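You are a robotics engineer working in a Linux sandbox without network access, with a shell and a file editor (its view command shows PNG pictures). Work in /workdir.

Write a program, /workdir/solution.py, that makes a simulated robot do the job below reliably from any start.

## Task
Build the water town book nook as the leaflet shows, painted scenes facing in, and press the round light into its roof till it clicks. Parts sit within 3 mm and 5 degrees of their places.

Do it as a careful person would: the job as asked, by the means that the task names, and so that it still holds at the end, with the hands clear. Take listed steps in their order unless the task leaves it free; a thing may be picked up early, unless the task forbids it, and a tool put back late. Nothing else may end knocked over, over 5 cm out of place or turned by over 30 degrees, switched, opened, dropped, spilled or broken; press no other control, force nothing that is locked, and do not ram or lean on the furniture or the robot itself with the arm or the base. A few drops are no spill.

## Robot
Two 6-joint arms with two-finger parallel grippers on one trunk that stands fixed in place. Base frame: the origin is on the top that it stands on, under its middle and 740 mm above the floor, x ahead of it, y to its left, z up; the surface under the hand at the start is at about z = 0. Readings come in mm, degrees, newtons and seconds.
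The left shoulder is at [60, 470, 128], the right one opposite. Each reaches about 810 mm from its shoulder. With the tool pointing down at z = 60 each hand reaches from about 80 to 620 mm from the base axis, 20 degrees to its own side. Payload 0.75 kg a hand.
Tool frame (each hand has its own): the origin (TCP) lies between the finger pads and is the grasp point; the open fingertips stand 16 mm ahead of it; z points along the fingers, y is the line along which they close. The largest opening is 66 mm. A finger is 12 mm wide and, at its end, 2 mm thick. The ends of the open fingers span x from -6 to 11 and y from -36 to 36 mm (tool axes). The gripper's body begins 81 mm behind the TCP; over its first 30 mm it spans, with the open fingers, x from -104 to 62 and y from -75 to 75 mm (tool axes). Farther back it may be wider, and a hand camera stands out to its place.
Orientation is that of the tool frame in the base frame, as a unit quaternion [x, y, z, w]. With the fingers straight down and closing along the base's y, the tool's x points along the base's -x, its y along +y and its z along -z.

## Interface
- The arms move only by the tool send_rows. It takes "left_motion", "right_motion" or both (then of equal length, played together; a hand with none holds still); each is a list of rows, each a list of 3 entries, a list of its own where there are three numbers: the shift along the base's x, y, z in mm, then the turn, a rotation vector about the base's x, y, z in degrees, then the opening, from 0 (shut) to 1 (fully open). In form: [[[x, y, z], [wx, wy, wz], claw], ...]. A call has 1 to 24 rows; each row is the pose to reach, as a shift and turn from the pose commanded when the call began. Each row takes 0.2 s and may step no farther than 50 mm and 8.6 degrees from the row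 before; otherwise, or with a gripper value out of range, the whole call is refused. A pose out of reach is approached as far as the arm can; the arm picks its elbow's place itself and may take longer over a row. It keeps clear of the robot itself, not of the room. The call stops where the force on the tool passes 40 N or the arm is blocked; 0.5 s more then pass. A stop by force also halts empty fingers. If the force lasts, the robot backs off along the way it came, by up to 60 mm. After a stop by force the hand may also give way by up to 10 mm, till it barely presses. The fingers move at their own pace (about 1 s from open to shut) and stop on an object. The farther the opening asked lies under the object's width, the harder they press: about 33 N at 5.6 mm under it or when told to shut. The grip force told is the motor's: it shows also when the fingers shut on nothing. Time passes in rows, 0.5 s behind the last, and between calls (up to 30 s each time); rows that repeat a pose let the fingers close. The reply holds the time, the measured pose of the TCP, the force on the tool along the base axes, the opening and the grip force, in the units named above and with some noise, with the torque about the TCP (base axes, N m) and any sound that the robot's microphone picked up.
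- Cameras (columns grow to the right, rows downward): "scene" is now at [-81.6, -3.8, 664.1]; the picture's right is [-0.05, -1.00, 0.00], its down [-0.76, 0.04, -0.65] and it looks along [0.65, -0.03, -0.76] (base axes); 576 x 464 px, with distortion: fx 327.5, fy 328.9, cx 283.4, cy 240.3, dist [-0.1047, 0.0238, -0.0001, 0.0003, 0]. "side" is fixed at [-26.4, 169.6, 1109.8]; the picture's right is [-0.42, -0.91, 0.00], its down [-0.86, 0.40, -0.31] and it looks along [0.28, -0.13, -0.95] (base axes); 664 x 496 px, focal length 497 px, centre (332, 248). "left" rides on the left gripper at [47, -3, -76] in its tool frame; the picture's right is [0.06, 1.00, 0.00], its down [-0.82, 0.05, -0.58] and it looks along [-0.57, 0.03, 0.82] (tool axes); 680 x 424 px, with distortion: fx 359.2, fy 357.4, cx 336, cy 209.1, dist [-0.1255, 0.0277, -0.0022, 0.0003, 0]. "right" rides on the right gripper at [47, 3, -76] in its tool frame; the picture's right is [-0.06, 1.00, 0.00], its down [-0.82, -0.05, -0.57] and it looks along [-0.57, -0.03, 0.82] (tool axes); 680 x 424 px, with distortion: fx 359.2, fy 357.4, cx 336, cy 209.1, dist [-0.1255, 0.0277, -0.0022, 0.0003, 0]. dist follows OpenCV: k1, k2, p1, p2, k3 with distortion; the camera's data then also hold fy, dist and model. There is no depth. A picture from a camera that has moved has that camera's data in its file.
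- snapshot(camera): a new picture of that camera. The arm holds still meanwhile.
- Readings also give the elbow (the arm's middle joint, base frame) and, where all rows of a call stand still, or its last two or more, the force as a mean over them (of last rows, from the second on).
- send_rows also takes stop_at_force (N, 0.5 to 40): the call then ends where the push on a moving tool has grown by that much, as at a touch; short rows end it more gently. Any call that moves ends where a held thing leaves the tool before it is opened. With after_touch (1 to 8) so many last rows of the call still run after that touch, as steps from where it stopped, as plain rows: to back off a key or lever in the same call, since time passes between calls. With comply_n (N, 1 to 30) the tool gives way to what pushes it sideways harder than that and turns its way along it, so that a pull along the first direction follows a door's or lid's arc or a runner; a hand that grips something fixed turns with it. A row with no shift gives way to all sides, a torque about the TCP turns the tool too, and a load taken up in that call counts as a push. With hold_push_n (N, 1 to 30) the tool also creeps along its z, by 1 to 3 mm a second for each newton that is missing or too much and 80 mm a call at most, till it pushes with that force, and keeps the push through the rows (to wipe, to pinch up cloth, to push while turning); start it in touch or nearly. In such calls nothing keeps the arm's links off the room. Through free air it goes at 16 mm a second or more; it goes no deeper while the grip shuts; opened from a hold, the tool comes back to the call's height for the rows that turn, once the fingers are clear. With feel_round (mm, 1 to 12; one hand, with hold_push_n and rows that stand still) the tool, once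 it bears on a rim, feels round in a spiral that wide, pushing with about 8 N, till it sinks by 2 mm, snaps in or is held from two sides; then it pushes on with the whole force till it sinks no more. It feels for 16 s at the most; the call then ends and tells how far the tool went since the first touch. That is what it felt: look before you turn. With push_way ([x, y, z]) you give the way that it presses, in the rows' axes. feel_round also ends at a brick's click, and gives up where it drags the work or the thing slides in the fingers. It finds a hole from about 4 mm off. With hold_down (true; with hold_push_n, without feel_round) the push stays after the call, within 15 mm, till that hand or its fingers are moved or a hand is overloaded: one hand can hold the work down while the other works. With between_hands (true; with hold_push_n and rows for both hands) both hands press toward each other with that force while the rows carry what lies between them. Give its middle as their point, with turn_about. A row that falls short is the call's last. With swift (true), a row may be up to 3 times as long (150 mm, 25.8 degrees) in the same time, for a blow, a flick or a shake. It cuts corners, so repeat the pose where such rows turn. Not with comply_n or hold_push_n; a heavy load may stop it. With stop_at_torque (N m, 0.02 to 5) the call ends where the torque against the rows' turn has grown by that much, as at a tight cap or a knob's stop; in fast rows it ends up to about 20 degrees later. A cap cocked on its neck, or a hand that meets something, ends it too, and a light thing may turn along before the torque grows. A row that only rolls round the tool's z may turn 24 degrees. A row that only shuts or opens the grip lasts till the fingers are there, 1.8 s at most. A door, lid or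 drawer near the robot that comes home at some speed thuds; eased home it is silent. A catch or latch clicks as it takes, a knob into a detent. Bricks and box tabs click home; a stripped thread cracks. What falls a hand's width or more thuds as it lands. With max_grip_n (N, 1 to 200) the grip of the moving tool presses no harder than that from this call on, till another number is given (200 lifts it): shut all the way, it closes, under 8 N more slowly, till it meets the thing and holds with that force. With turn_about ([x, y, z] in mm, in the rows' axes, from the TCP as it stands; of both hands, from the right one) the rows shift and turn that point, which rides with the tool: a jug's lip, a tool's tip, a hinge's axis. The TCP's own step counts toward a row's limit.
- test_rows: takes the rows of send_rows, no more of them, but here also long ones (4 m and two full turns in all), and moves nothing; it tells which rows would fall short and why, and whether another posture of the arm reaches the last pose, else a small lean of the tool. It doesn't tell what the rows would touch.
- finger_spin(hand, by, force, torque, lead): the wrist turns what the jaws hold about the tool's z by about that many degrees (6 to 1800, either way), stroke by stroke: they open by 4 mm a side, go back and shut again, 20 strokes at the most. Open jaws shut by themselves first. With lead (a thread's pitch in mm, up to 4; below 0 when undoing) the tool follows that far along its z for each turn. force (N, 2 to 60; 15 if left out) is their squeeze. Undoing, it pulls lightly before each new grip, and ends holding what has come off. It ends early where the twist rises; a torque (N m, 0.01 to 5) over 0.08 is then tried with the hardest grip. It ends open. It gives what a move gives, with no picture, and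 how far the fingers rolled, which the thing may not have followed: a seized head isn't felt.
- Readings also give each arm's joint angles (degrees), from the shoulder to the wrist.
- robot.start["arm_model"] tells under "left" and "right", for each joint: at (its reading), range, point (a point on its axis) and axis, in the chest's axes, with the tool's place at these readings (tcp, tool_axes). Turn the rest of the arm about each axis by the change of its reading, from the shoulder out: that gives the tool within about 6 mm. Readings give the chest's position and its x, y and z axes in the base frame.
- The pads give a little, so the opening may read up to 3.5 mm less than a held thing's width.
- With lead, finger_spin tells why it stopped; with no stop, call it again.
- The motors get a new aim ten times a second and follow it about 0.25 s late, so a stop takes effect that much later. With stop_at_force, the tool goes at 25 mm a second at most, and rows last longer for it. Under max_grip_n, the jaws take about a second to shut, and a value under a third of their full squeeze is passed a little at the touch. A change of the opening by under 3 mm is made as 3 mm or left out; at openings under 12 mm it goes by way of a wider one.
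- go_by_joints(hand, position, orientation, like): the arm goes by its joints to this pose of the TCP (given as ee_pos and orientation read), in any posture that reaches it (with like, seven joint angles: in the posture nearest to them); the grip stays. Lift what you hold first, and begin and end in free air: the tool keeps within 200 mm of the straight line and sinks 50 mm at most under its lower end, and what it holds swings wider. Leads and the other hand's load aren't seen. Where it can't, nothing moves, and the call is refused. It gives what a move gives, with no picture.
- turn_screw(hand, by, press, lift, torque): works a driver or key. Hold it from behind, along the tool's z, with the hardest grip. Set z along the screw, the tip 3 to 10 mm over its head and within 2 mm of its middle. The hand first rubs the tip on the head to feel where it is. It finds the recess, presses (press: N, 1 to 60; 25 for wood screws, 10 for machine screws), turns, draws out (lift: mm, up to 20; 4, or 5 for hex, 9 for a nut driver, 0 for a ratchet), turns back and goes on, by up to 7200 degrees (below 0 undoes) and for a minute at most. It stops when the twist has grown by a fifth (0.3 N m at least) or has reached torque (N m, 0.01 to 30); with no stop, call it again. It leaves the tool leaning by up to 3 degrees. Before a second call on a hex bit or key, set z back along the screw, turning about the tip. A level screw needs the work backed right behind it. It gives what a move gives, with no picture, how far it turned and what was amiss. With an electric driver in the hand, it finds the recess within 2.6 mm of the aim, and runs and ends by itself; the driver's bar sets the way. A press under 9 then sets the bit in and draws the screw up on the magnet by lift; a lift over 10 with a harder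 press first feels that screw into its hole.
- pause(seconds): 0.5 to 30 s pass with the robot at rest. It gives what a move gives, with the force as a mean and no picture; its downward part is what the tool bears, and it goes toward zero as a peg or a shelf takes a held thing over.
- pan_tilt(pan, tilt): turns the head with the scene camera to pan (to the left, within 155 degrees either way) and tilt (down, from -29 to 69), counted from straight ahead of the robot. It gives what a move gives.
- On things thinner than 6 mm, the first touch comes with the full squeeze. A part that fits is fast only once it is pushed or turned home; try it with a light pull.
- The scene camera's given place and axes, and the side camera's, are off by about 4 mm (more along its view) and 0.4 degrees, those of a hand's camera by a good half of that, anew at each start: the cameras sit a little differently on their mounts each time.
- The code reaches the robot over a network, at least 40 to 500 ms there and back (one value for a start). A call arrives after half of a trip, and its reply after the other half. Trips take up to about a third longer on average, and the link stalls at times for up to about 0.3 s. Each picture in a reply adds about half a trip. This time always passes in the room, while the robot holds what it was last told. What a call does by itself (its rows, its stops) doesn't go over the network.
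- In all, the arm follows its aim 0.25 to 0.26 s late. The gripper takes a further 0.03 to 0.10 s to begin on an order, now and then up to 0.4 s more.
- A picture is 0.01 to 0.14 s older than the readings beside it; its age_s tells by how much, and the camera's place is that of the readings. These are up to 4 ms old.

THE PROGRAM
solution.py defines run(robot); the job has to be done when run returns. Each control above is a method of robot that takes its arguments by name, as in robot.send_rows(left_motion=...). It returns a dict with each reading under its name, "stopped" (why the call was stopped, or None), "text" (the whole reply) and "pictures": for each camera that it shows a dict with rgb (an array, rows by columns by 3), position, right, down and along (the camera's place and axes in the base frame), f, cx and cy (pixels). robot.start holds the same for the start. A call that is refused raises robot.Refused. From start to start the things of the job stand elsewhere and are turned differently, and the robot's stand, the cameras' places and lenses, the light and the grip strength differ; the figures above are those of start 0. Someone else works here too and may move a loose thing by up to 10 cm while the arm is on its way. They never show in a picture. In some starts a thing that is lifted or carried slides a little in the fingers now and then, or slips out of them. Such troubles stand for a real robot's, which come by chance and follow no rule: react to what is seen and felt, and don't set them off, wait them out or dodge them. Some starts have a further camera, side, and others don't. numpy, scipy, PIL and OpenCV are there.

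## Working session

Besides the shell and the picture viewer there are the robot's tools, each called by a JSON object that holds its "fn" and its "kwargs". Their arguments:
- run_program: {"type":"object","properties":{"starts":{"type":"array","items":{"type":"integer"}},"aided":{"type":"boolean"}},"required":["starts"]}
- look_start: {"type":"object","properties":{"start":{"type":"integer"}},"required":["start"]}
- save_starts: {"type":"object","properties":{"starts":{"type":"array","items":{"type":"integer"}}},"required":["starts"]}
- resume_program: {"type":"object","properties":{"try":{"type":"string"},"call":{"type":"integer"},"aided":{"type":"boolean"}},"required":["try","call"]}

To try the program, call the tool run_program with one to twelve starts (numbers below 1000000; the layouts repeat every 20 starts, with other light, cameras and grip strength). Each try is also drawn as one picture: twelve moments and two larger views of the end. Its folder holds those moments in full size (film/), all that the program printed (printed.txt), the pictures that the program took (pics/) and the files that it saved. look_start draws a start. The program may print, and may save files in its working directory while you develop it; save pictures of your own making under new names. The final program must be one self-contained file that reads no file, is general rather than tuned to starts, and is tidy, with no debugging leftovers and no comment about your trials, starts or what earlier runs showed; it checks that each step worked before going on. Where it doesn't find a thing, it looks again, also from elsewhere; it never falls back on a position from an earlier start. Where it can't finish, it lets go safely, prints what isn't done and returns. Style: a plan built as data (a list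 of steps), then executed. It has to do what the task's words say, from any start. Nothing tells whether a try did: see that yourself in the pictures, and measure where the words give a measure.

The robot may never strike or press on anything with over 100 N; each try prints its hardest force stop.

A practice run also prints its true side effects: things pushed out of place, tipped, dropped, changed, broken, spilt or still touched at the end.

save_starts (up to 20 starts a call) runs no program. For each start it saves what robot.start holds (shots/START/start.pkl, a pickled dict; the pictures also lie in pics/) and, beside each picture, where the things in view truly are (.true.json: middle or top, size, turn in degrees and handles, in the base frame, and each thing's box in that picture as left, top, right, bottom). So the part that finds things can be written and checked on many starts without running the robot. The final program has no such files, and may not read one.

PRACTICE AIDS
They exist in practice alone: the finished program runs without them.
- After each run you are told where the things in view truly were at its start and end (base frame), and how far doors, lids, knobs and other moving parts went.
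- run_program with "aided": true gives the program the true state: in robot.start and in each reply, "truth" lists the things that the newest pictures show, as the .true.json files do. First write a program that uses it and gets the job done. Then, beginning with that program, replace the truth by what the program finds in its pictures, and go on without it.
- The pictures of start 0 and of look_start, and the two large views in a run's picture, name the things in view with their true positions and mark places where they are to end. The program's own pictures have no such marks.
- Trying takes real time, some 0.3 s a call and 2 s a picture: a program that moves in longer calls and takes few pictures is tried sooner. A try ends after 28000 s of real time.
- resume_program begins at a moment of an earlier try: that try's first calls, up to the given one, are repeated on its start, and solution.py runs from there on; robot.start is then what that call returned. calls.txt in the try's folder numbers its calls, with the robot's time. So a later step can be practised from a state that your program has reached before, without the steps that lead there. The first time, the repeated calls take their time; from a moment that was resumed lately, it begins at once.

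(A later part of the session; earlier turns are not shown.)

```bash
cd /workdir; cat dev/build.py; cat src/d_kit.py
```

```text
import sys,glob
def source(files=None):
    return ''.join(open(f).read() for f in sorted(glob.glob('/workdir/src/*.py'))).rstrip('\n')+'\n'
if __name__=='__main__':
    s=source()
    for f in sys.argv[1:]: s+='\n\n'+open('/workdir/dev/'+f+'.py').read()
    open('/workdir/solution.py','w').write(s); compile(s,'solution.py','exec'); print(len(s.split('\n')),'lines')
# ------------------------------------------------------------------ the kit

# Each paint as it looks lit and shaded, in a picture balanced on the plinth's paving.
PALETTE = {
    "any": ((255, 255, 255), (9, 9, 9)),
    "paving": ((185, 186, 180), (95, 96, 92)),
    "canal": ((85, 155, 190), (55, 105, 130)),
    "dark": ((75, 58, 48), (22, 16, 12)),
    "green": ((115, 174, 90), (45, 68, 35)),
    "red": ((200, 76, 66), (92, 27, 23)),
    "orange": ((175, 125, 80), (115, 80, 50)),
    "yellow": ((255, 225, 105), (165, 143, 65)),
    "hull": ((175, 130, 95), (52, 39, 29)),
    "slate": ((90, 92, 96), (30, 30, 30)),
    "ply": ((108, 88, 74), (48, 37, 28)),
    "birch": ((205, 180, 132), (112, 94, 64)),
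    "pine": ((180, 145, 108), (80, 58, 35)),
    "tan": ((205, 172, 132), (54, 41, 29)),
    "gold": ((205, 168, 68), (85, 68, 28)),
    "leaf": ((112, 160, 80), (40, 68, 26)),
    "bark": ((95, 75, 62), (42, 31, 22)),
    "white": ((235, 235, 232), (95, 93, 86)),
    "grey": ((135, 140, 145), (80, 84, 88)),
    "night": ((52, 65, 98), (19, 22, 34)),
    "stone": ((158, 160, 160), (80, 78, 72)),
    "lacquer": ((172, 72, 64), (58, 23, 19)),
    "tile": ((90, 92, 96), (27, 22, 22)),
    "beam": ((106, 84, 76), (48, 32, 25)),
    "roof": ((95, 99, 110), (30, 31, 35)),
    "ring": ((78, 80, 86), (15, 16, 19)),
    "board": ((160, 152, 132), (95, 90, 77)),
    "table": ((185, 160, 128), (112, 94, 72)),
    "finger": ((80, 80, 80), (14, 14, 14)),
    "jade": ((62, 105, 82), (30, 58, 44)),
    "brick": ((135, 95, 68), (48, 33, 23)),
    "plaster": ((184, 180, 171), (95, 93, 88)),
    "moon": ((195, 190, 145), (120, 115, 85)),
    "hill": ((40, 55, 62), (16, 21, 22)),
    "paper": ((215, 209, 200), (135, 130, 124)),
}
PAINT = {name: index for index, name in enumerate(PALETTE)}
COLOURS = np.array(list(PALETTE.values()), np.float32) / 255

UP, FRONT, BACK = np.array([(0, 0, 1), (-1, 0, 0), (1, 0, 0)])
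BOARD_TOP, PLINTH_TOP, PEG, PANEL_TOP = 9, 31, 14, 150
HOLES = {"green": (47, 26), "red": (52, -27), "orange": (-40, 4), "yellow": (-46, -31)}
BRIDGE_X, END_SLOT, SIDE_SLOT = 4, 78, 50
END_CLIPS = [shift(155, y, BOARD_TOP - PLINTH_TOP) for y in (135, 285)]
WALL_CLIPS = [shift(x, y, BOARD_TOP - PLINTH_TOP) @ turn("z", 90) for x, y in ((30, 385), (40, -385))]


def plinth_shape():
    """The plinth. Its frame is the middle of its top, with x towards the far end of the canal."""
    marks = []
    for side in (-1, 1):
        marks += [(rectangle(8.2, 76.6, 0) + (side * END_SLOT, 0, 0), UP, "dark", "any"),
                  (rectangle(121.2, 8.2, 0) + (0, side * SIDE_SLOT, 0), UP, "dark", "paving"),
                  (rectangle(11.25, 11.25, 0) + (BRIDGE_X, side * 30, 0), UP, "dark", "paving")]
    for colour, at in HOLES.items():
        marks += [(rectangle(11.25, 11.25, 0) + (*at, 0), UP, "dark", colour),
                  (circle(11.1, 0, 24, at), UP, colour, "any")]
    return Shape([(block(180, 124, (-22, 0)), "dark")], marks, [(UP, -1, "paving")], spacing=3)


def board_shape():
    """The board that the plinth is let into, with its holders, in the plinth's frame."""
    holders = [((22, 22, 12), at) for at in
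               [(15, 135), (15, 205), (-65, 135), (-65, 205), (-70, -125), (-70, -185)]]
    for side in (-1, 1):
        holders += [((24, 6, 47), (20, -155 + 50 * side)),
                    ((22, 16, 18), (155, 135 + 26 * side)), ((22, 16, 18), (155, 285 + 26 * side)),
                    ((16, 22, 18), (30 + 42 * side, 385)), ((16, 22, 18), (40 + 42 * side, -385)),
                    ((30, 138, 6), (82 * side, 0))]
    top = BOARD_TOP - PLINTH_TOP
    solids = [(block(x, y, (top, top + z)) + (*at, 0), "pine") for (x, y, z), at in holders]
    return Shape([(block((-110, 190), 840, (-PLINTH_TOP, top)), "board")] + solids, spacing=5)


def leaflet_shape(side=((0, 0), (0, 4), (148, 265), (152, 265), (193, 0))):
    """The leaflet on its stand; its frame is the middle of its lower edge."""
    return Shape([(np.array([(x, y, z) for x, z in side for y in (-210, 210)], float), "paper")], spacing=6)


def peg(at=(0, 0)):
    return tapered([(8, 0), (8, PEG)], at), "tan"


def pagoda_shape():
    solids = [peg(), (turned([(3.2, 87), (3.2, 93), (1, 100)], 12), "gold")]
    for tier in range(4):
        z, room, eave = PEG + 17.9 * tier, 24.2 - 3.3 * tier, 34.6 - 2.86 * tier
        ridge = (room - 3.3, z + 16.7) if tier < 3 else (7, 87)
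        solids += [(tapered([(room, max(z - 1.2, PEG)), (room, z + 12.5)]), "lacquer"),
                   (tapered([(eave, z + 12.5), (eave, z + 13.3), ridge]), "tile")]
    return Shape(solids)


def tree_shape(**options):
    return Shape([peg(), (turned([(8, PEG), (4.6, 19.2)], 16), "bark"),
                  (turned([(4.6, 19.2), (3.85, 48.5)], 16), "bark"),
                  (turned([(17, 48.5), (17.3, 80), (11.6, 90), (4.5, 96)], 24), "leaf")], **options)


def bridge_shape():
    angles = np.radians([0, 22.5, 45, 67.5, 90])
    arch = np.c_[18 * np.cos(angles), PEG + 20 * np.sin(angles)]
    deck = np.c_[arch[:, 0], np.interp(arch[:, 0], (13, 40), (46, 28))]
    pieces = [[arch[0], (40, PEG), (40, 28), deck[0]]]
    pieces += [[*arch[k:k + 2], *deck[k:k + 2]] for k in range(4)]
    solids = [(slab(np.array(piece) * (side, 1), 20), "stone") for piece in pieces for side in (-1, 1)]
    return Shape(solids + [peg(at=(0, -30)), peg(at=(0, 30))])


def boat_shape():
    hull = np.vstack([block(44, 8, (PEG, 23)), block(20, 18, (PEG, 23))])
    canopy = slab(mirrored([(8, 23), (8, 30.2), (5.2, 35), (2, 37)]), 18)
    return Shape([peg(), (hull, "hull"), (canopy, "slate")])


def lamp_shape():
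    tiers = [(12.8, PEG, 18.3, "slate"), (5.5, 18.3, 59.3, "slate"), (14, 59.3, 75, "gold"), (14.2, 75, 78, "slate")]
    return Shape([peg()] + [(block(width, width, (low, high)), colour) for width, low, high, colour in tiers])


def oval_on_face(width, height, z):
    return circle(0.5, -2.5, 40)[:, [2, 0, 1]] * (1, width, height) + (0, 0, z)


def box_on_face(width, height, z, y=0):
    return rectangle(0, width, height) + (-2.5, y, z)


def end_panel_shape(marks, coats):
    """Sky or gate. A panel stands across the x axis, with its painted face towards -x."""
    solids = [(block(5, 73.5, (0, PEG)), "ply"), (block(5, 105, (PEG, 164)), "ply")]
    return Shape(solids, marks, coats + [(BACK, 0, "birch")], spacing=3)


def wall_shape(houses, back, windows):
    solids = [(block(5, 118, (0, PEG)), "ply"), (block(5, 150, (PEG, 152)), "ply")]
    top = np.array([(75, 152), (75, 164), (6.6, 164), (4.4, 161), (4.4, 152)])
    solids += [(slab(top * (side, 1), 5), "ply") for side in (-1, 1)]
    coats = [(FRONT, 0, "slate"), (FRONT, 25, houses), (FRONT, 125, "night"), (BACK, 0, back)]
    marks = [(box_on_face(21.5, 20.8, z, y), FRONT, "gold", "any")
             for y, z in zip(windows, (96.7, 116.7, 103.4, 45.8, 45.8, 45.8))]
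    return Shape(solids, marks, coats, spacing=3)


def beam_shape():
    solids = [(block(8, 105, (32.3, 44)), "beam"), (slab(mirrored([(43, 26.4), (47, 32.3)]), 8), "beam")]
    lantern = [(3, 0), (7.5, 4.5), (7.5, 13.5), (3, 18)]
    return Shape(solids + [(turned(lantern, 16, (0, y)), "red") for y in (-26, 0, 26)])


def roof_shape():
    return Shape([(block(175, 119, (0, 14)), "roof"), (turned([(25, 14), (25, 28)]), "ring")],
                 [(circle(20.5, 28), UP, "any", "ring")], spacing=3)


def light_shape():
    return Shape([(turned([(18, 0), (20, 2), (20, 24.3), (18.3, 26)]), "white")],
                 [(circle(9.1, 26), UP, "grey", "white")])


@dataclass
class Grip:
    """A way to take a part: the fingers close on a point, along the y axis turned by each of the turns."""
    point: tuple
    width: int
    turns: tuple = (90, 270)
    leans: tuple = tuple(range(0, 71, 10))
    reaches: tuple = (8,)
    penalty: float = 0.0
    spare: int = 24  # how much wider than that the hand comes to it
    cant: float = 0.0  # a turn about the x axis, to meet slanted faces

    @property
    def wide(self):
        return min(self.width + self.spare, FULL_OPENING)

    @property
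    def loose(self):
        """The least opening with which the hand leaves it."""
        return max(self.width + 6, 15)

    def fills(self, opening):
        """Whether shut fingers that stand so far apart have the part between them."""
        return max(self.width - 5, 0.8) < opening < self.width + 3

    def poses(self):
        """The tool's poses in the part's frame, and what speaks against each."""
        return [(shift(*self.point) @ turn("x", self.cant) @ turn("z", about) @ turn("y", lean) @ DOWN @ turn("z", flip)
                 @ shift(-PAD_MIDDLE, 0, reach - FINGER_TIP), self.penalty + (self.reaches[0] - reach) / 4)
                for about in self.turns for lean in self.leans for flip in (0, 180) for reach in self.reaches
                if lean or not flip]


@dataclass(eq=False)
class Part:
    """A part of the kit: how it looks, where it belongs, and where it was last seen."""
    name: str
    shape: Shape
    keys: tuple  # its main paints
    place: np.ndarray = None  # in the plinth's frame
    turns: tuple = (0,)  # turns about its upright axis that make no difference
    grips: tuple = ()
    rests: tuple = (np.eye(4),)  # the ways it may lie on the table
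    tips: tuple = ((0, 0, 0),)  # the points that have to meet their holes
    depth: float = PEG
    aside: tuple = (0, 0)  # it comes down this far beside its place, clear of its neighbours
    sign: Shape = None  # the piece of it that has its main paints, if not all of it
    foot: Shape = None  # of a ragged round part: the trim piece that shows just how it stands and is turned
    clips: tuple = ()  # the board's clips that can hold it, in the plinth's frame
    sure: float = 0.53  # the share of its edges that have to show for it to count as found
    there: float = 0.47  # and for it to count as still there
    play: tuple = ((0.3, 0.4, 0.2), (0.2, 1, 0.2))  # how far it may be off when placed (own axes; mm, degrees)
    pose: np.ndarray = None
    state: str = "lost"  # or loose, held, placed
    handled: bool = False

    @property
    def tip(self):
        return np.mean(self.tips, axis=0)

    @property
    def top(self):
        """Its highest corners."""
        return self.shape.corners[self.shape.corners[:, 2] > self.shape.corners[:, 2].max() - 0.1]

    def found_at(self, pose):
        """What seems to stand about upright is taken to stand quite so."""
        level = shift(*apply(pose, self.shape.middle)) @ turn("z", heading(pose)) @ shift(*-self.shape.middle)
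        self.pose, self.state = level if is_upright(pose) else pose, "loose"

    def goals(self, plinth):
        return [plinth.pose @ self.place @ turn("z", about) for about in self.turns]

    def goal_near(self, plinth, pose):
        """Its place, turned as nearly like a pose as may be."""
        goal = min(self.goals(plinth), key=lambda goal: gap(goal, pose)[1])
        return goal @ turn("z", heading(inv(goal) @ pose)) if len(self.turns) > 4 else goal

    def misses(self, pose, goal):
        """How far its tips lie from those at a goal."""
        return apply(pose, self.tips) - apply(goal, self.tips)

    def is_in(self, pose, goal):
        """Whether all its tips have entered their holes."""
        misses = self.misses(pose, goal)
        return misses[:, 2].max() < self.depth - 4 and np.abs(misses[:, :2]).max() < 4.5 and misses[:, 2].min() > -8

    def sits(self, pose, goal):
        """Whether it is home, and upright if it is a panel."""
        lean = (apply(inv(goal) @ pose, self.top)[:, 0] - self.top[:, 0]).mean() if self.clips else 0
        worst = max(*self.misses(pose, goal)[:, 2], abs(lean))
        return self.is_in(pose, goal) and worst < 2.3 and gap(pose, goal)[1] < 9


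def kit():
    """The parts, by name."""
    def at(x, y, z=-PEG, about=0):
        return shift(x, y, z) @ turn("z", about)

    half, quarters, round_about = (0, 180), (0, 90, 180, 270), tuple(range(0, 360, 15))
    upright, steep, across = np.eye(4), tuple(range(0, 91, 10)), tuple(range(40, 141, 10))
    end_grips = [Grip((0, y, 156), 5, reaches=(10,), penalty=abs(y) / 15) for y in (0, -15, 15)]
    wall_grips = [Grip((0, y, 152), 5, reaches=(12,), penalty=abs(y) / 15) for y in (0, -18, 18)]
    end_tips, wall_tips = [((0, -y, 0), (0, y, 0)) for y in (36, 59)]
    sky = end_panel_shape([(oval_on_face(37.4, 39, 118.5), FRONT, "moon", "night")],
                          [(FRONT, 0, "hill"), (FRONT, 50, "night")])
    gate = end_panel_shape([(oval_on_face(101.8, 114, 83.3), FRONT, "slate", "plaster"),
                            (oval_on_face(90, 102.6, 83.3), FRONT, "any", "slate"),
                            (box_on_face(42, 13, 145.8), FRONT, "dark", "plaster")],
                           [(FRONT, 0, "slate"), (FRONT, 23, "plaster")])
    green = wall_shape("plaster", "jade", (-49, -2.7, 53.8, -48.8, 0.7, 43.2))
    red = wall_shape("brick", "lacquer", (-53.3, 1.2, 41.3, -52, 1.3, 42))
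    parts = [
        Part("plinth", plinth_shape(), ("canal",), np.eye(4), state="placed",
             sign=Shape([(block(176, (-15, 19), (-4, 0)), "canal")])),
        Part("leaflet", leaflet_shape(), ("paper",), sign=leaflet_shape([(0, 0), (8, 0), (60, 108), (68, 108)]),
             sure=0.72),
        Part("tree", tree_shape(), ("leaf", "bark"), at(*HOLES["green"]), quarters,
             [Grip((0, 0, 66), 35, round_about, tuple(range(0, 131, 10)), (7, 3)),
              Grip((0, 0, 36), 8, round_about, tuple(range(60, 131, 10)), (5,), penalty=8)],
             [turn("y", 90), upright], foot=tree_shape(spacing=1, vague="leaf"), there=0.26),
        Part("pagoda", pagoda_shape(), ("lacquer", "tile"), at(*HOLES["red"]), quarters,
             [Grip((0, 0, 80.5), 26, quarters, steep, (10,))]
             + [Grip((0, 0, z), width, quarters, across, (6,), 4) for z, width in ((62.6, 29), (44.7, 32), (26.9, 35))],
             [upright, turn("y", 94.6)], sure=0.45, there=0.4),
        Part("bridge", bridge_shape(), ("stone",), at(BRIDGE_X, 0), half,
             [Grip((0, y, 41), 20, leans=steep, reaches=(6,), penalty=abs(y) / 8) for y in (0, -6, 6)]
             + [Grip((0, 29.3 * side, z), 24, half, leans, (0,), 4, 16, 6 * side) for side in (-1, 1)
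                for z, leans in ((9, (52, 56, 60)), (15, (80, 90, 100, 110, 120)))],
             [upright, turn("y", 90)], ((0, -30, 0), (0, 30, 0))),
        Part("boat", boat_shape(), ("hull", "slate"), at(*HOLES["orange"]), half,
             [Grip((0, 0, 24), 18, half, reaches=(6,)),
              Grip((0, 0, 19), 44, leans=tuple(range(0, 91, 5)), reaches=(4, 2, 0.5))],
             [upright, turn("x", 90)], sure=0.48, there=0.42),
        Part("lamp", lamp_shape(), ("gold", "slate"), at(*HOLES["yellow"]), quarters,
             [Grip((0, 0, 68), 14, quarters, steep, (8, 4, 1)), Grip((0, 0, 32), 6, quarters, across, (3,), 4)],
             [upright, turn("y", 90)]),
        Part("sky", sky, ("night", "hill", "moon"), at(END_SLOT, 0), grips=end_grips, tips=end_tips, aside=(8, 0),
             clips=END_CLIPS),
        Part("green wall", green, ("plaster", "night", "gold", "jade"), at(0, SIDE_SLOT, about=90),
             grips=wall_grips, tips=wall_tips, aside=(-8, 8), clips=WALL_CLIPS),
        Part("red wall", red, ("brick", "night", "gold", "lacquer"), at(0, -SIDE_SLOT, about=-90),
             grips=wall_grips, tips=wall_tips, aside=(-8, -8), clips=WALL_CLIPS),
        Part("gate", gate, ("plaster", "slate"), at(-END_SLOT, 0), grips=end_grips,
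             tips=end_tips, aside=(-10, 0), clips=END_CLIPS,
             sign=Shape([(block(5, 105, (PEG, 45)), "plaster"), (block(5, 105, (132, 164)), "plaster")])),
        Part("beam", beam_shape(), ("beam", "red"), at(0, 0, PANEL_TOP - 44), half,
             [Grip((0, 0, 37), 8, leans=steep)]
             + [Grip((0, y, 9), 15, half, (50, 54, 58, 75, 90, 105), (2,), 4, 7) for y in (0, -26, 26)],
             [upright, turn("y", 96)],
             ((0, -50, 32), (0, 50, 32)), depth=12),
        Part("roof", roof_shape(), ("roof",), at(0, 0, PANEL_TOP - 10), half,
             [Grip((0, 0, 23), 50, round_about, reaches=(6, 3))],
             tips=[(x, y, 0) for x in (-80, 80) for y in (-52, 52)], depth=10, play=((1.5, 1.5, 0.5), 0.4)),
        Part("light", light_shape(), ("white", "grey"), at(0, 0, PANEL_TOP + 4), tuple(range(0, 360, 45)),
             [Grip((0, 0, 22), 40, round_about, reaches=(5, 2))], [upright, turn("x", 90)]),
    ]
    return {part.name: part for part in parts}
```

```bash
cd /workdir && export OMP_NUM_THREADS=1 OPENBLAS_NUM_THREADS=1 && (timeout 500 python dev/mock.py 18 11 2>&1 | tail -15) & cd /workdir && export OMP_NUM_THREADS=1 OPENBLAS_NUM_THREADS=1 && (timeout 500 python dev/fuzz.py 77 3 9 2>&1 | tail -25); wait
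```

```text
18 tre:l100> tre:l50(-72,37)(-78,35) pag:r20(127,49)(151,42) bri:r10(64,30)(162,37) boa:l85> boa:r60> boa:r0(71,23)(127,39) lam:r20(110,25)(68,31) sky:l30(-132,60)(-50,39) gre:l10(-105,46)(-146,48) red:r10(32,64)(126,42) gat:l20(-133,55)(-172,52) bea:r20(144,47)(54,28) roo:r10(109,28)(57,20) lig:l30(-82,47)(-44,27) | clock 1164 calls 390 pics 169 cpu 39
11 tre:l90> tre:l40(-85,59)(-72,16) pag:l30(-75,59)(-49,64) bri:r10(73,39)(161,27) boa:l10(-65,32)(-98,20) lam:r20(103,39)(58,35) sky:l30(-147,53)(-73,33) gre:l10(-91,60)(-132,42) red:r10(63,57)(135,33) gat:l20(-171,60)(-119,37) bea:r10(48,35)(126,29) roo:r10(100,30)(38,25) lig:l30(-78,37)(-75,52) | clock 1118 calls 369 pics 165 cpu 33
 boa:r0boat: the boat is not where it was
 boa:r0
GLIDE take [  64.   30.   76.    0.   74. -116.] [  64.   30.   76.    0.   74. -116.]
boat: the right arm stopped: it falls short of its aim
 boa:r0 lam:r20sky: the left arm stopped: it falls short of its aim
 sky:l30 gre:l10green wall: the cameras do not make out the held green wall
 gre:l20 red:r10red wall: the red wall is not where it was
 red:r10 gat:l20gate: the right arm stopped: it falls short of its aim
 bea:r10beam: the beam is not where it was
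 bea:r10roof: the left arm finds no place to look from
 roo:r10roof: the right arm stopped: it falls short of its aim
 sky:r20 gre:l20 red:r20red wall: the red wall is not where it was
 red:r20 gat:l20gate: the gate is not where it was
 gat:l20gate: the gate is not where it was
 roo:r10roof: the right arm does not reach that far
 gat:l20 roo:r10 lig:l30 | clock 2076 calls 640 pics 299 cpu 71
9 tre:l50 pag:r10pagoda: the pagoda is not where it was
 pag:r10 pag:r0 bri:r10 boa:l20boat: the boat is not where it was
 boa:l20boat: the boat is not where it was
 boa:l20 lam:r10lamp: the lamp is not where it was
 lam:r10 sky:r50 gre:l30green wall: the right arm finds no place to look from
 red:r0 gat:l30 bea:r10 roo:r0roof: the roof is not where it was
roof: the right arm stopped: it falls short of its aim
 roo:r0 lig:l30light: the left arm stopped: it falls short of its aim
 | clock 1404 calls 444 pics 216 cpu 37
```

```bash
cd /workdir && cat src/m_builder.py src/n_plan.py
```

```text
# ------------------------------------------------------------------ taking, placing and mending

REACHING = np.array([1, 1, 1, 30, 30, 30])  # how much each way of missing counts when the hand reaches for a thing


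class Builder(Scout):
    """Takes the parts and puts them in their places."""

    def __init__(self, robot):
        super().__init__(robot)
        self.move = self.origin = None

    def is_in(self, part, pose):
        return part.is_in(pose, part.goal_near(self.plinth, pose))

    # Looking

    def locate(self, part, views, mm=5, degrees=5):
        """Finds a part near where it was, as the hand whose views these are will meet it."""
        middle, tilt = apply(part.pose, part.shape.middle), 1 if is_upright(part.pose) else degrees
        unknown = Unknown(shift(*middle), (mm, mm, 2.5), (tilt, tilt, degrees))
        links = [unknown, shift(*-middle) @ part.pose]
        sights = [view.sight(part.shape, links) for view in views]
        fit(sights, [unknown], (24, 12, 5, 3) if mm > 2 else (8, 4, 3))
        if match_of(sights) < part.there:
            part.state = "lost"
            raise Trouble(f"the {part.name} is not where it was")
        pose = links_of(links)[0]
        part.pose = pose @ turn("z", heading(inv(pose) @ part.pose)) if part.foot else pose

    def find_again(self, part):
        """Looks for a part where it last was, and then all over the table."""
        views, last = [], part.pose
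        if last is not None:
            inside = self.is_in(part, last)
            part.pose = part.goal_near(self.plinth, last) if inside else self.room.put_down(part.shape, last)
            around = apply(part.pose, part.shape.middle)
            arm = self.nearest_arm(around)
            for _ in range(3):
                with contextlib.suppress(Trouble):
                    views.append(self.look_over(arm, around, views))
            match, pose, _ = self.eyes.measure(part, part.pose, views, 3, 3)
            part.pose = None
            if match > part.sure + 0.07 * (not inside):
                part.found_at(pose)
        self.find([part], views + [self.eyes.take("scene")])
        if part.pose is None:
            part.pose = last
            raise Trouble(f"the {part.name} is not to be found")
        if self.is_in(part, part.pose) and not part.clips:
            part.pose = part.goal_near(self.plinth, part.pose)

    def read_roll(self, part):
        """Looks at the peg of a round part, to see how that is turned."""
        foot, views = part.pose[:3, 3], []
        arm = self.nearest_arm(foot)
        for _ in range(2):
            postures = viewpoints(arm, foot, (140, 230), (25, 80), arm.margin() + 3, 6000)
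            eyes = (arm.tool(postures) @ arm.calibration.mount())[:, :3, 3]
            costs = unit(eyes - foot) @ part.pose[:3, 2] + np.linalg.norm(eyes - foot, axis=1) / 150
            costs += [3 * (1 - self.in_sight(eye, foot + circle(7, 0, 4), [part]).mean()) for eye in eyes]
            self.go_to_one(arm, postures, costs + novelty_costs(eyes, views) / 2)
            views.append(self.eyes.take(arm.hand))
        self.locate(part, views[:1])
        self.locate(part, views, 2, 2)
        part.pose = self.eyes.roll(part, part.pose, views, 90)

    def judge(self, study, part):
        """Notes a part as placed, loose or lost, by what a study shows."""
        part.state = "placed" if study.seated(part) else "loose" if study.shows(part) else "lost"
        if part.state != "lost":
            part.pose = study.goal(part) if part.state == "placed" and part.clips else study.pose(part)

    def check(self, part, seats):
        """Looks whether a part sits in its place: from where both hands are and, in doubt, from other sides."""
        def study_of(views):
            return Study(self.room, views, {part: [part.pose, Unknown(np.eye(4), (1.5, 1.5, 4), 2)]}, seats)

        self.move.arm.wait()
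        study, views = study_of([self.eyes.take(arm.hand) for arm in self.arms]), []
        study.fit((14, 6, 3, 3))
        if not study.seated(part):
            for arm in self.arms:
                self.park(arm.other)
                self.post(arm, study_of(views), part, part.pose, views)
                views.append(self.eyes.take(arm.hand))
            study = study_of(views)
            study.fit((14, 6, 3, 3))
        self.judge(study, part)

    def inspect(self, panels):
        """Looks from both sides whether the placed panels still stand upright."""
        views = []
        for arm in self.arms:
            self.park(arm.other)
            views.append(self.look_over(arm, apply(self.plinth.pose, (PANEL_TOP - 30) * UP), views, (190, 300)))
        study = Study(self.room, views, {}, [part for part in self.room.parts.values()
                                             if part.clips and self.is_in(part, part.pose)])
        study.fit((16, 8, 4, 3))
        for panel in panels:
            self.judge(study, panel)

    # Handling

    def plan_move(self, part):
        for arm in self.arms:
            self.park(arm)
        inside = self.is_in(part, part.pose)
        if not inside:
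            part.pose = self.room.put_down(part.shape, part.pose, 0)
        goals = [part.goal_near(self.plinth, part.pose)] if inside else part.goals(self.plinth)
        move = best_move(self.room, part, part.grips, goals, [])
        for dear, count, spare in ((6, 50, 24), (14, 150, 12)):
            if move is None or move.cost > dear:
                spots = [] if part.clips or inside else free_spots(self.room, part, count)
                grips = [replace(grip, spare=min(grip.spare, spare)) for grip in part.grips]
                move = best_move(self.room, part, grips, goals, spots)
        if move is None:
            part.state = "loose" if inside else "lost"
            raise Trouble(f"no hand can take the {part.name} where it lies")
        return move

    def take(self, part):
        """Takes a part, and lifts it unless it stands in its holes already."""
        inside = self.is_in(part, part.pose)
        if part.foot and not inside:
            self.read_roll(part)
        move, planned = self.plan_move(part), part.pose
        arm = move.arm
        arm.claw = move.grip.wide / FULL_OPENING
        arm.travel(arm.solve(planned @ move.tool @ APPROACH[-1]))
        views = [self.eyes.take(arm.hand)]
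        self.locate(part, views)
        if not np.all(np.less(gap(planned @ move.tool, part.pose @ move.tool), (14, 10))):
            raise Trouble(f"the {part.name} lies otherwise than it seemed")
        arm.glide(part.pose @ move.tool @ APPROACH[2])
        arm.wait()
        self.locate(part, views + [self.eyes.take(arm.hand)], 2, 2)
        arm.settle(part.pose @ move.tool @ APPROACH[1], np.zeros(3), REACHING, 1.5, 2)
        arm.settle(part.pose @ move.tool, np.zeros(3), REACHING, 1.1, 3, free=False)
        arm.bear(arm.pose[:3, 3], 0)
        self.move, self.origin = move, part.pose
        arm.load, arm.hold, part.state, part.handled = part, inv(arm.pose) @ part.pose, "held", True
        arm.open_to(0)
        arm.stay()
        if not move.grip.fills(arm.opening):
            raise Trouble(f"the fingers have missed the {part.name}")
        arm.hold = inv(arm.pose) @ part.pose
        if inside:
            move.target = part.pose @ inv(planned) @ move.target
        else:
            arm.glide(shift(z=LIFT) @ arm.pose, 6)

    def let_go(self):
        arm, part = self.move.arm, self.move.arm.load
        opening = roomiest(arm, self.move.grip)
        part.pose, part.state, arm.load = arm.pose @ arm.hold, "loose", None
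        arm.open_to(opening)
        arm.glide(arm.pose @ APPROACH[-1], 7)

    def lay_down(self, target):
        """Leaves the held part on a free spot."""
        arm, weights = self.move.arm, np.array([0.3, 0.3, 1, 50, 50, 20])
        self.park(arm.other)
        arm.travel(arm.solve(shift(z=28) @ target @ inv(arm.hold)))
        arm.settle(shift(z=7) @ target @ inv(arm.hold), np.zeros(3), weights, 1.2, 3)
        arm.settle(shift(z=1) @ target @ inv(arm.hold), np.zeros(3), weights, 1.2, 1, free=False)
        for newtons in (3, 0):
            arm.bear(apply(arm.pose @ arm.hold, arm.load.shape.middle), newtons)
        self.let_go()

    def press(self, part):
        """Presses on the rim of a round part with both fingertips, harder and harder till it clicks."""
        arm, lean = self.move.arm, frame((self.move.target @ self.move.tool)[:3, :3])
        tip = np.array([PAD_MIDDLE - 5 * np.clip(6 * lean[2, 0], -1, 1), 0, FINGER_TIP])

        def tool(height):
            return shift(*apply(part.pose, part.top).mean(0) + height * UP) @ lean @ shift(*-tip)

        arm.claw = (self.move.grip.width - 15) / FULL_OPENING
        arm.travel(arm.solve(tool(8) @ APPROACH[2]))
        self.locate(part, [self.eyes.take(arm.hand)], 2, 2)
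        for height, tries in ((8, 2), (3, 4), (-1, 1)):
            arm.settle(tool(height), tip, REACHING, 1, tries, free=height > 0)
        for newtons in (6, 11, 16, 21, 26, 32):
            if not self.room.clicked:
                arm.bear(apply(arm.pose, tip), newtons)
        arm.bear(apply(arm.pose, tip), 0)
        arm.glide(arm.pose @ APPROACH[-1], 7)

    # One step of the plan

    def recover(self):
        """Brings the arms clear of things after a mishap, and notes a part that has left the fingers."""
        for arm in self.arms:
            part = arm.load
            with contextlib.suppress(Trouble):
                if part:
                    arm.stay()
                if part and (self.is_in(part, arm.pose @ arm.hold) or not self.move.grip.fills(arm.opening)):
                    self.let_go()
                    part.state = "lost"
                if arm.clearance(arm.joints[None], self.room.obstacles(arm), 15)[0] < 12:
                    arm.glide(shift(z=LIFT) @ arm.pose if arm.load else arm.pose @ APPROACH[-1], 7)

    def advance(self, step):
        """Takes a part on from the state that it is in."""
        part, seats = self.room.parts[step.part], [self.room.parts[name] for name in step.onto]
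        panels = [seat for seat in seats if seat.clips]
        if part.state == "lost":
            self.find_again(part)
        if part.state == "held" and panels:
            self.lay_down(self.origin)
        if part.state == "loose" and panels and not self.is_in(part, part.pose):
            self.inspect(panels)
            for panel in panels:
                self.do(Step(panel.name), 2)
        if part.state == "loose":
            self.take(part)
        if part.state == "held" and not self.move.final:
            self.lay_down(self.move.target)
        if part.state == "held":
            Fitting(self, self.move.arm, seats, self.move.target).run()
            self.let_go()
            self.check(part, seats)
        if step.clicks and not self.room.clicked and self.is_in(part, part.pose):
            self.press(part)
            self.check(part, seats)

    def do(self, step, tries=14):
        """Tells whether a step is done, after as many tries as it takes."""
        part = self.room.parts[step.part]
        self.room.clicked = False
        for _ in range(tries):
            if part.state == "placed" and (self.room.clicked or not step.clicks):
                return True
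            try:
                self.advance(step)
            except Trouble as trouble:
                print(f"{step.part}: {trouble}")
                self.recover()
        return part.state in ("placed", "loose") and self.is_in(part, part.pose) and self.room.clicked >= step.clicks

    def finish(self):
        """Puts back what a hand still holds, and takes both hands away."""
        self.recover()
        if any(arm.load for arm in self.arms):
            with contextlib.suppress(Trouble):
                self.lay_down(self.origin)
        for arm in self.arms:
            with contextlib.suppress(Trouble):
                self.park(arm)


# ------------------------------------------------------------------ the plan

@dataclass
class Step:
    part: str
    onto: tuple = ()  # what it rests on, if not the plinth
    clicks: bool = False  # whether it has to be pressed till it clicks


PLAN = [
    Step("tree"),
    Step("pagoda"),
    Step("bridge"),
    Step("boat"),
    Step("lamp"),
    Step("sky"),
    Step("green wall"),
    Step("red wall"),
    Step("gate"),
    Step("beam", onto=("green wall", "red wall")),
    Step("roof", onto=("sky", "green wall", "red wall", "gate")),
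    Step("light", onto=("roof",), clicks=True),
]


def run(robot):
    builder, to_do = Builder(robot), list(PLAN)
    try:
        builder.survey()
        while to_do and builder.do(to_do[0]):
            to_do.pop(0)
    except Trouble as trouble:
        print(trouble)
    builder.finish()
    print("Not done: " + ", ".join(step.part for step in to_do) if to_do else "The book nook is built.")
```

```bash
cd /workdir && python dev/build.py && rm -rf src_019 && cp -r src src_019 && python -m pyflakes solution.py 2>/dev/null; grep -n "truth\|open(\|pickle\|import " solution.py | head -30; head -40 solution.py
```

```text
2262 lines
2:import contextlib
3:import functools
4:import itertools
5:from dataclasses import dataclass, field, replace
7:import cv2
8:import numpy as np
9:from scipy.linalg import block_diag
10:from scipy.ndimage import maximum_filter
11:from scipy.sparse.csgraph import dijkstra
12:from scipy.spatial import ConvexHull
13:from scipy.spatial.transform import Rotation
"""Builds the water town book nook. Lengths are in mm, poses are 4 x 4 matrices."""
import contextlib
import functools
import itertools
from dataclasses import dataclass, field, replace

import cv2
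import numpy as np
from scipy.linalg import block_diag
from scipy.ndimage import maximum_filter
from scipy.sparse.csgraph import dijkstra
from scipy.spatial import ConvexHull
from scipy.spatial.transform import Rotation

DEG = np.pi / 180
HANDS = ("left", "right")
OTHER = {"left": "right", "right": "left"}
RNG = np.random.default_rng(1)


class Trouble(Exception):
    """A step did not work."""


# ------------------------------------------------------------------ poses

def frame(rotation=np.eye(3), position=(0, 0, 0)):
    pose = np.eye(4)
    pose[:3, :3] = rotation
    pose[:3, 3] = position
    return pose


def shift(x=0, y=0, z=0):
    return frame(position=(x, y, z))


def spin(axis, angle):
    """Rotation matrices about a coordinate axis, for one angle or an array of them (radians)."""
    i = "xyz".index(axis)
```

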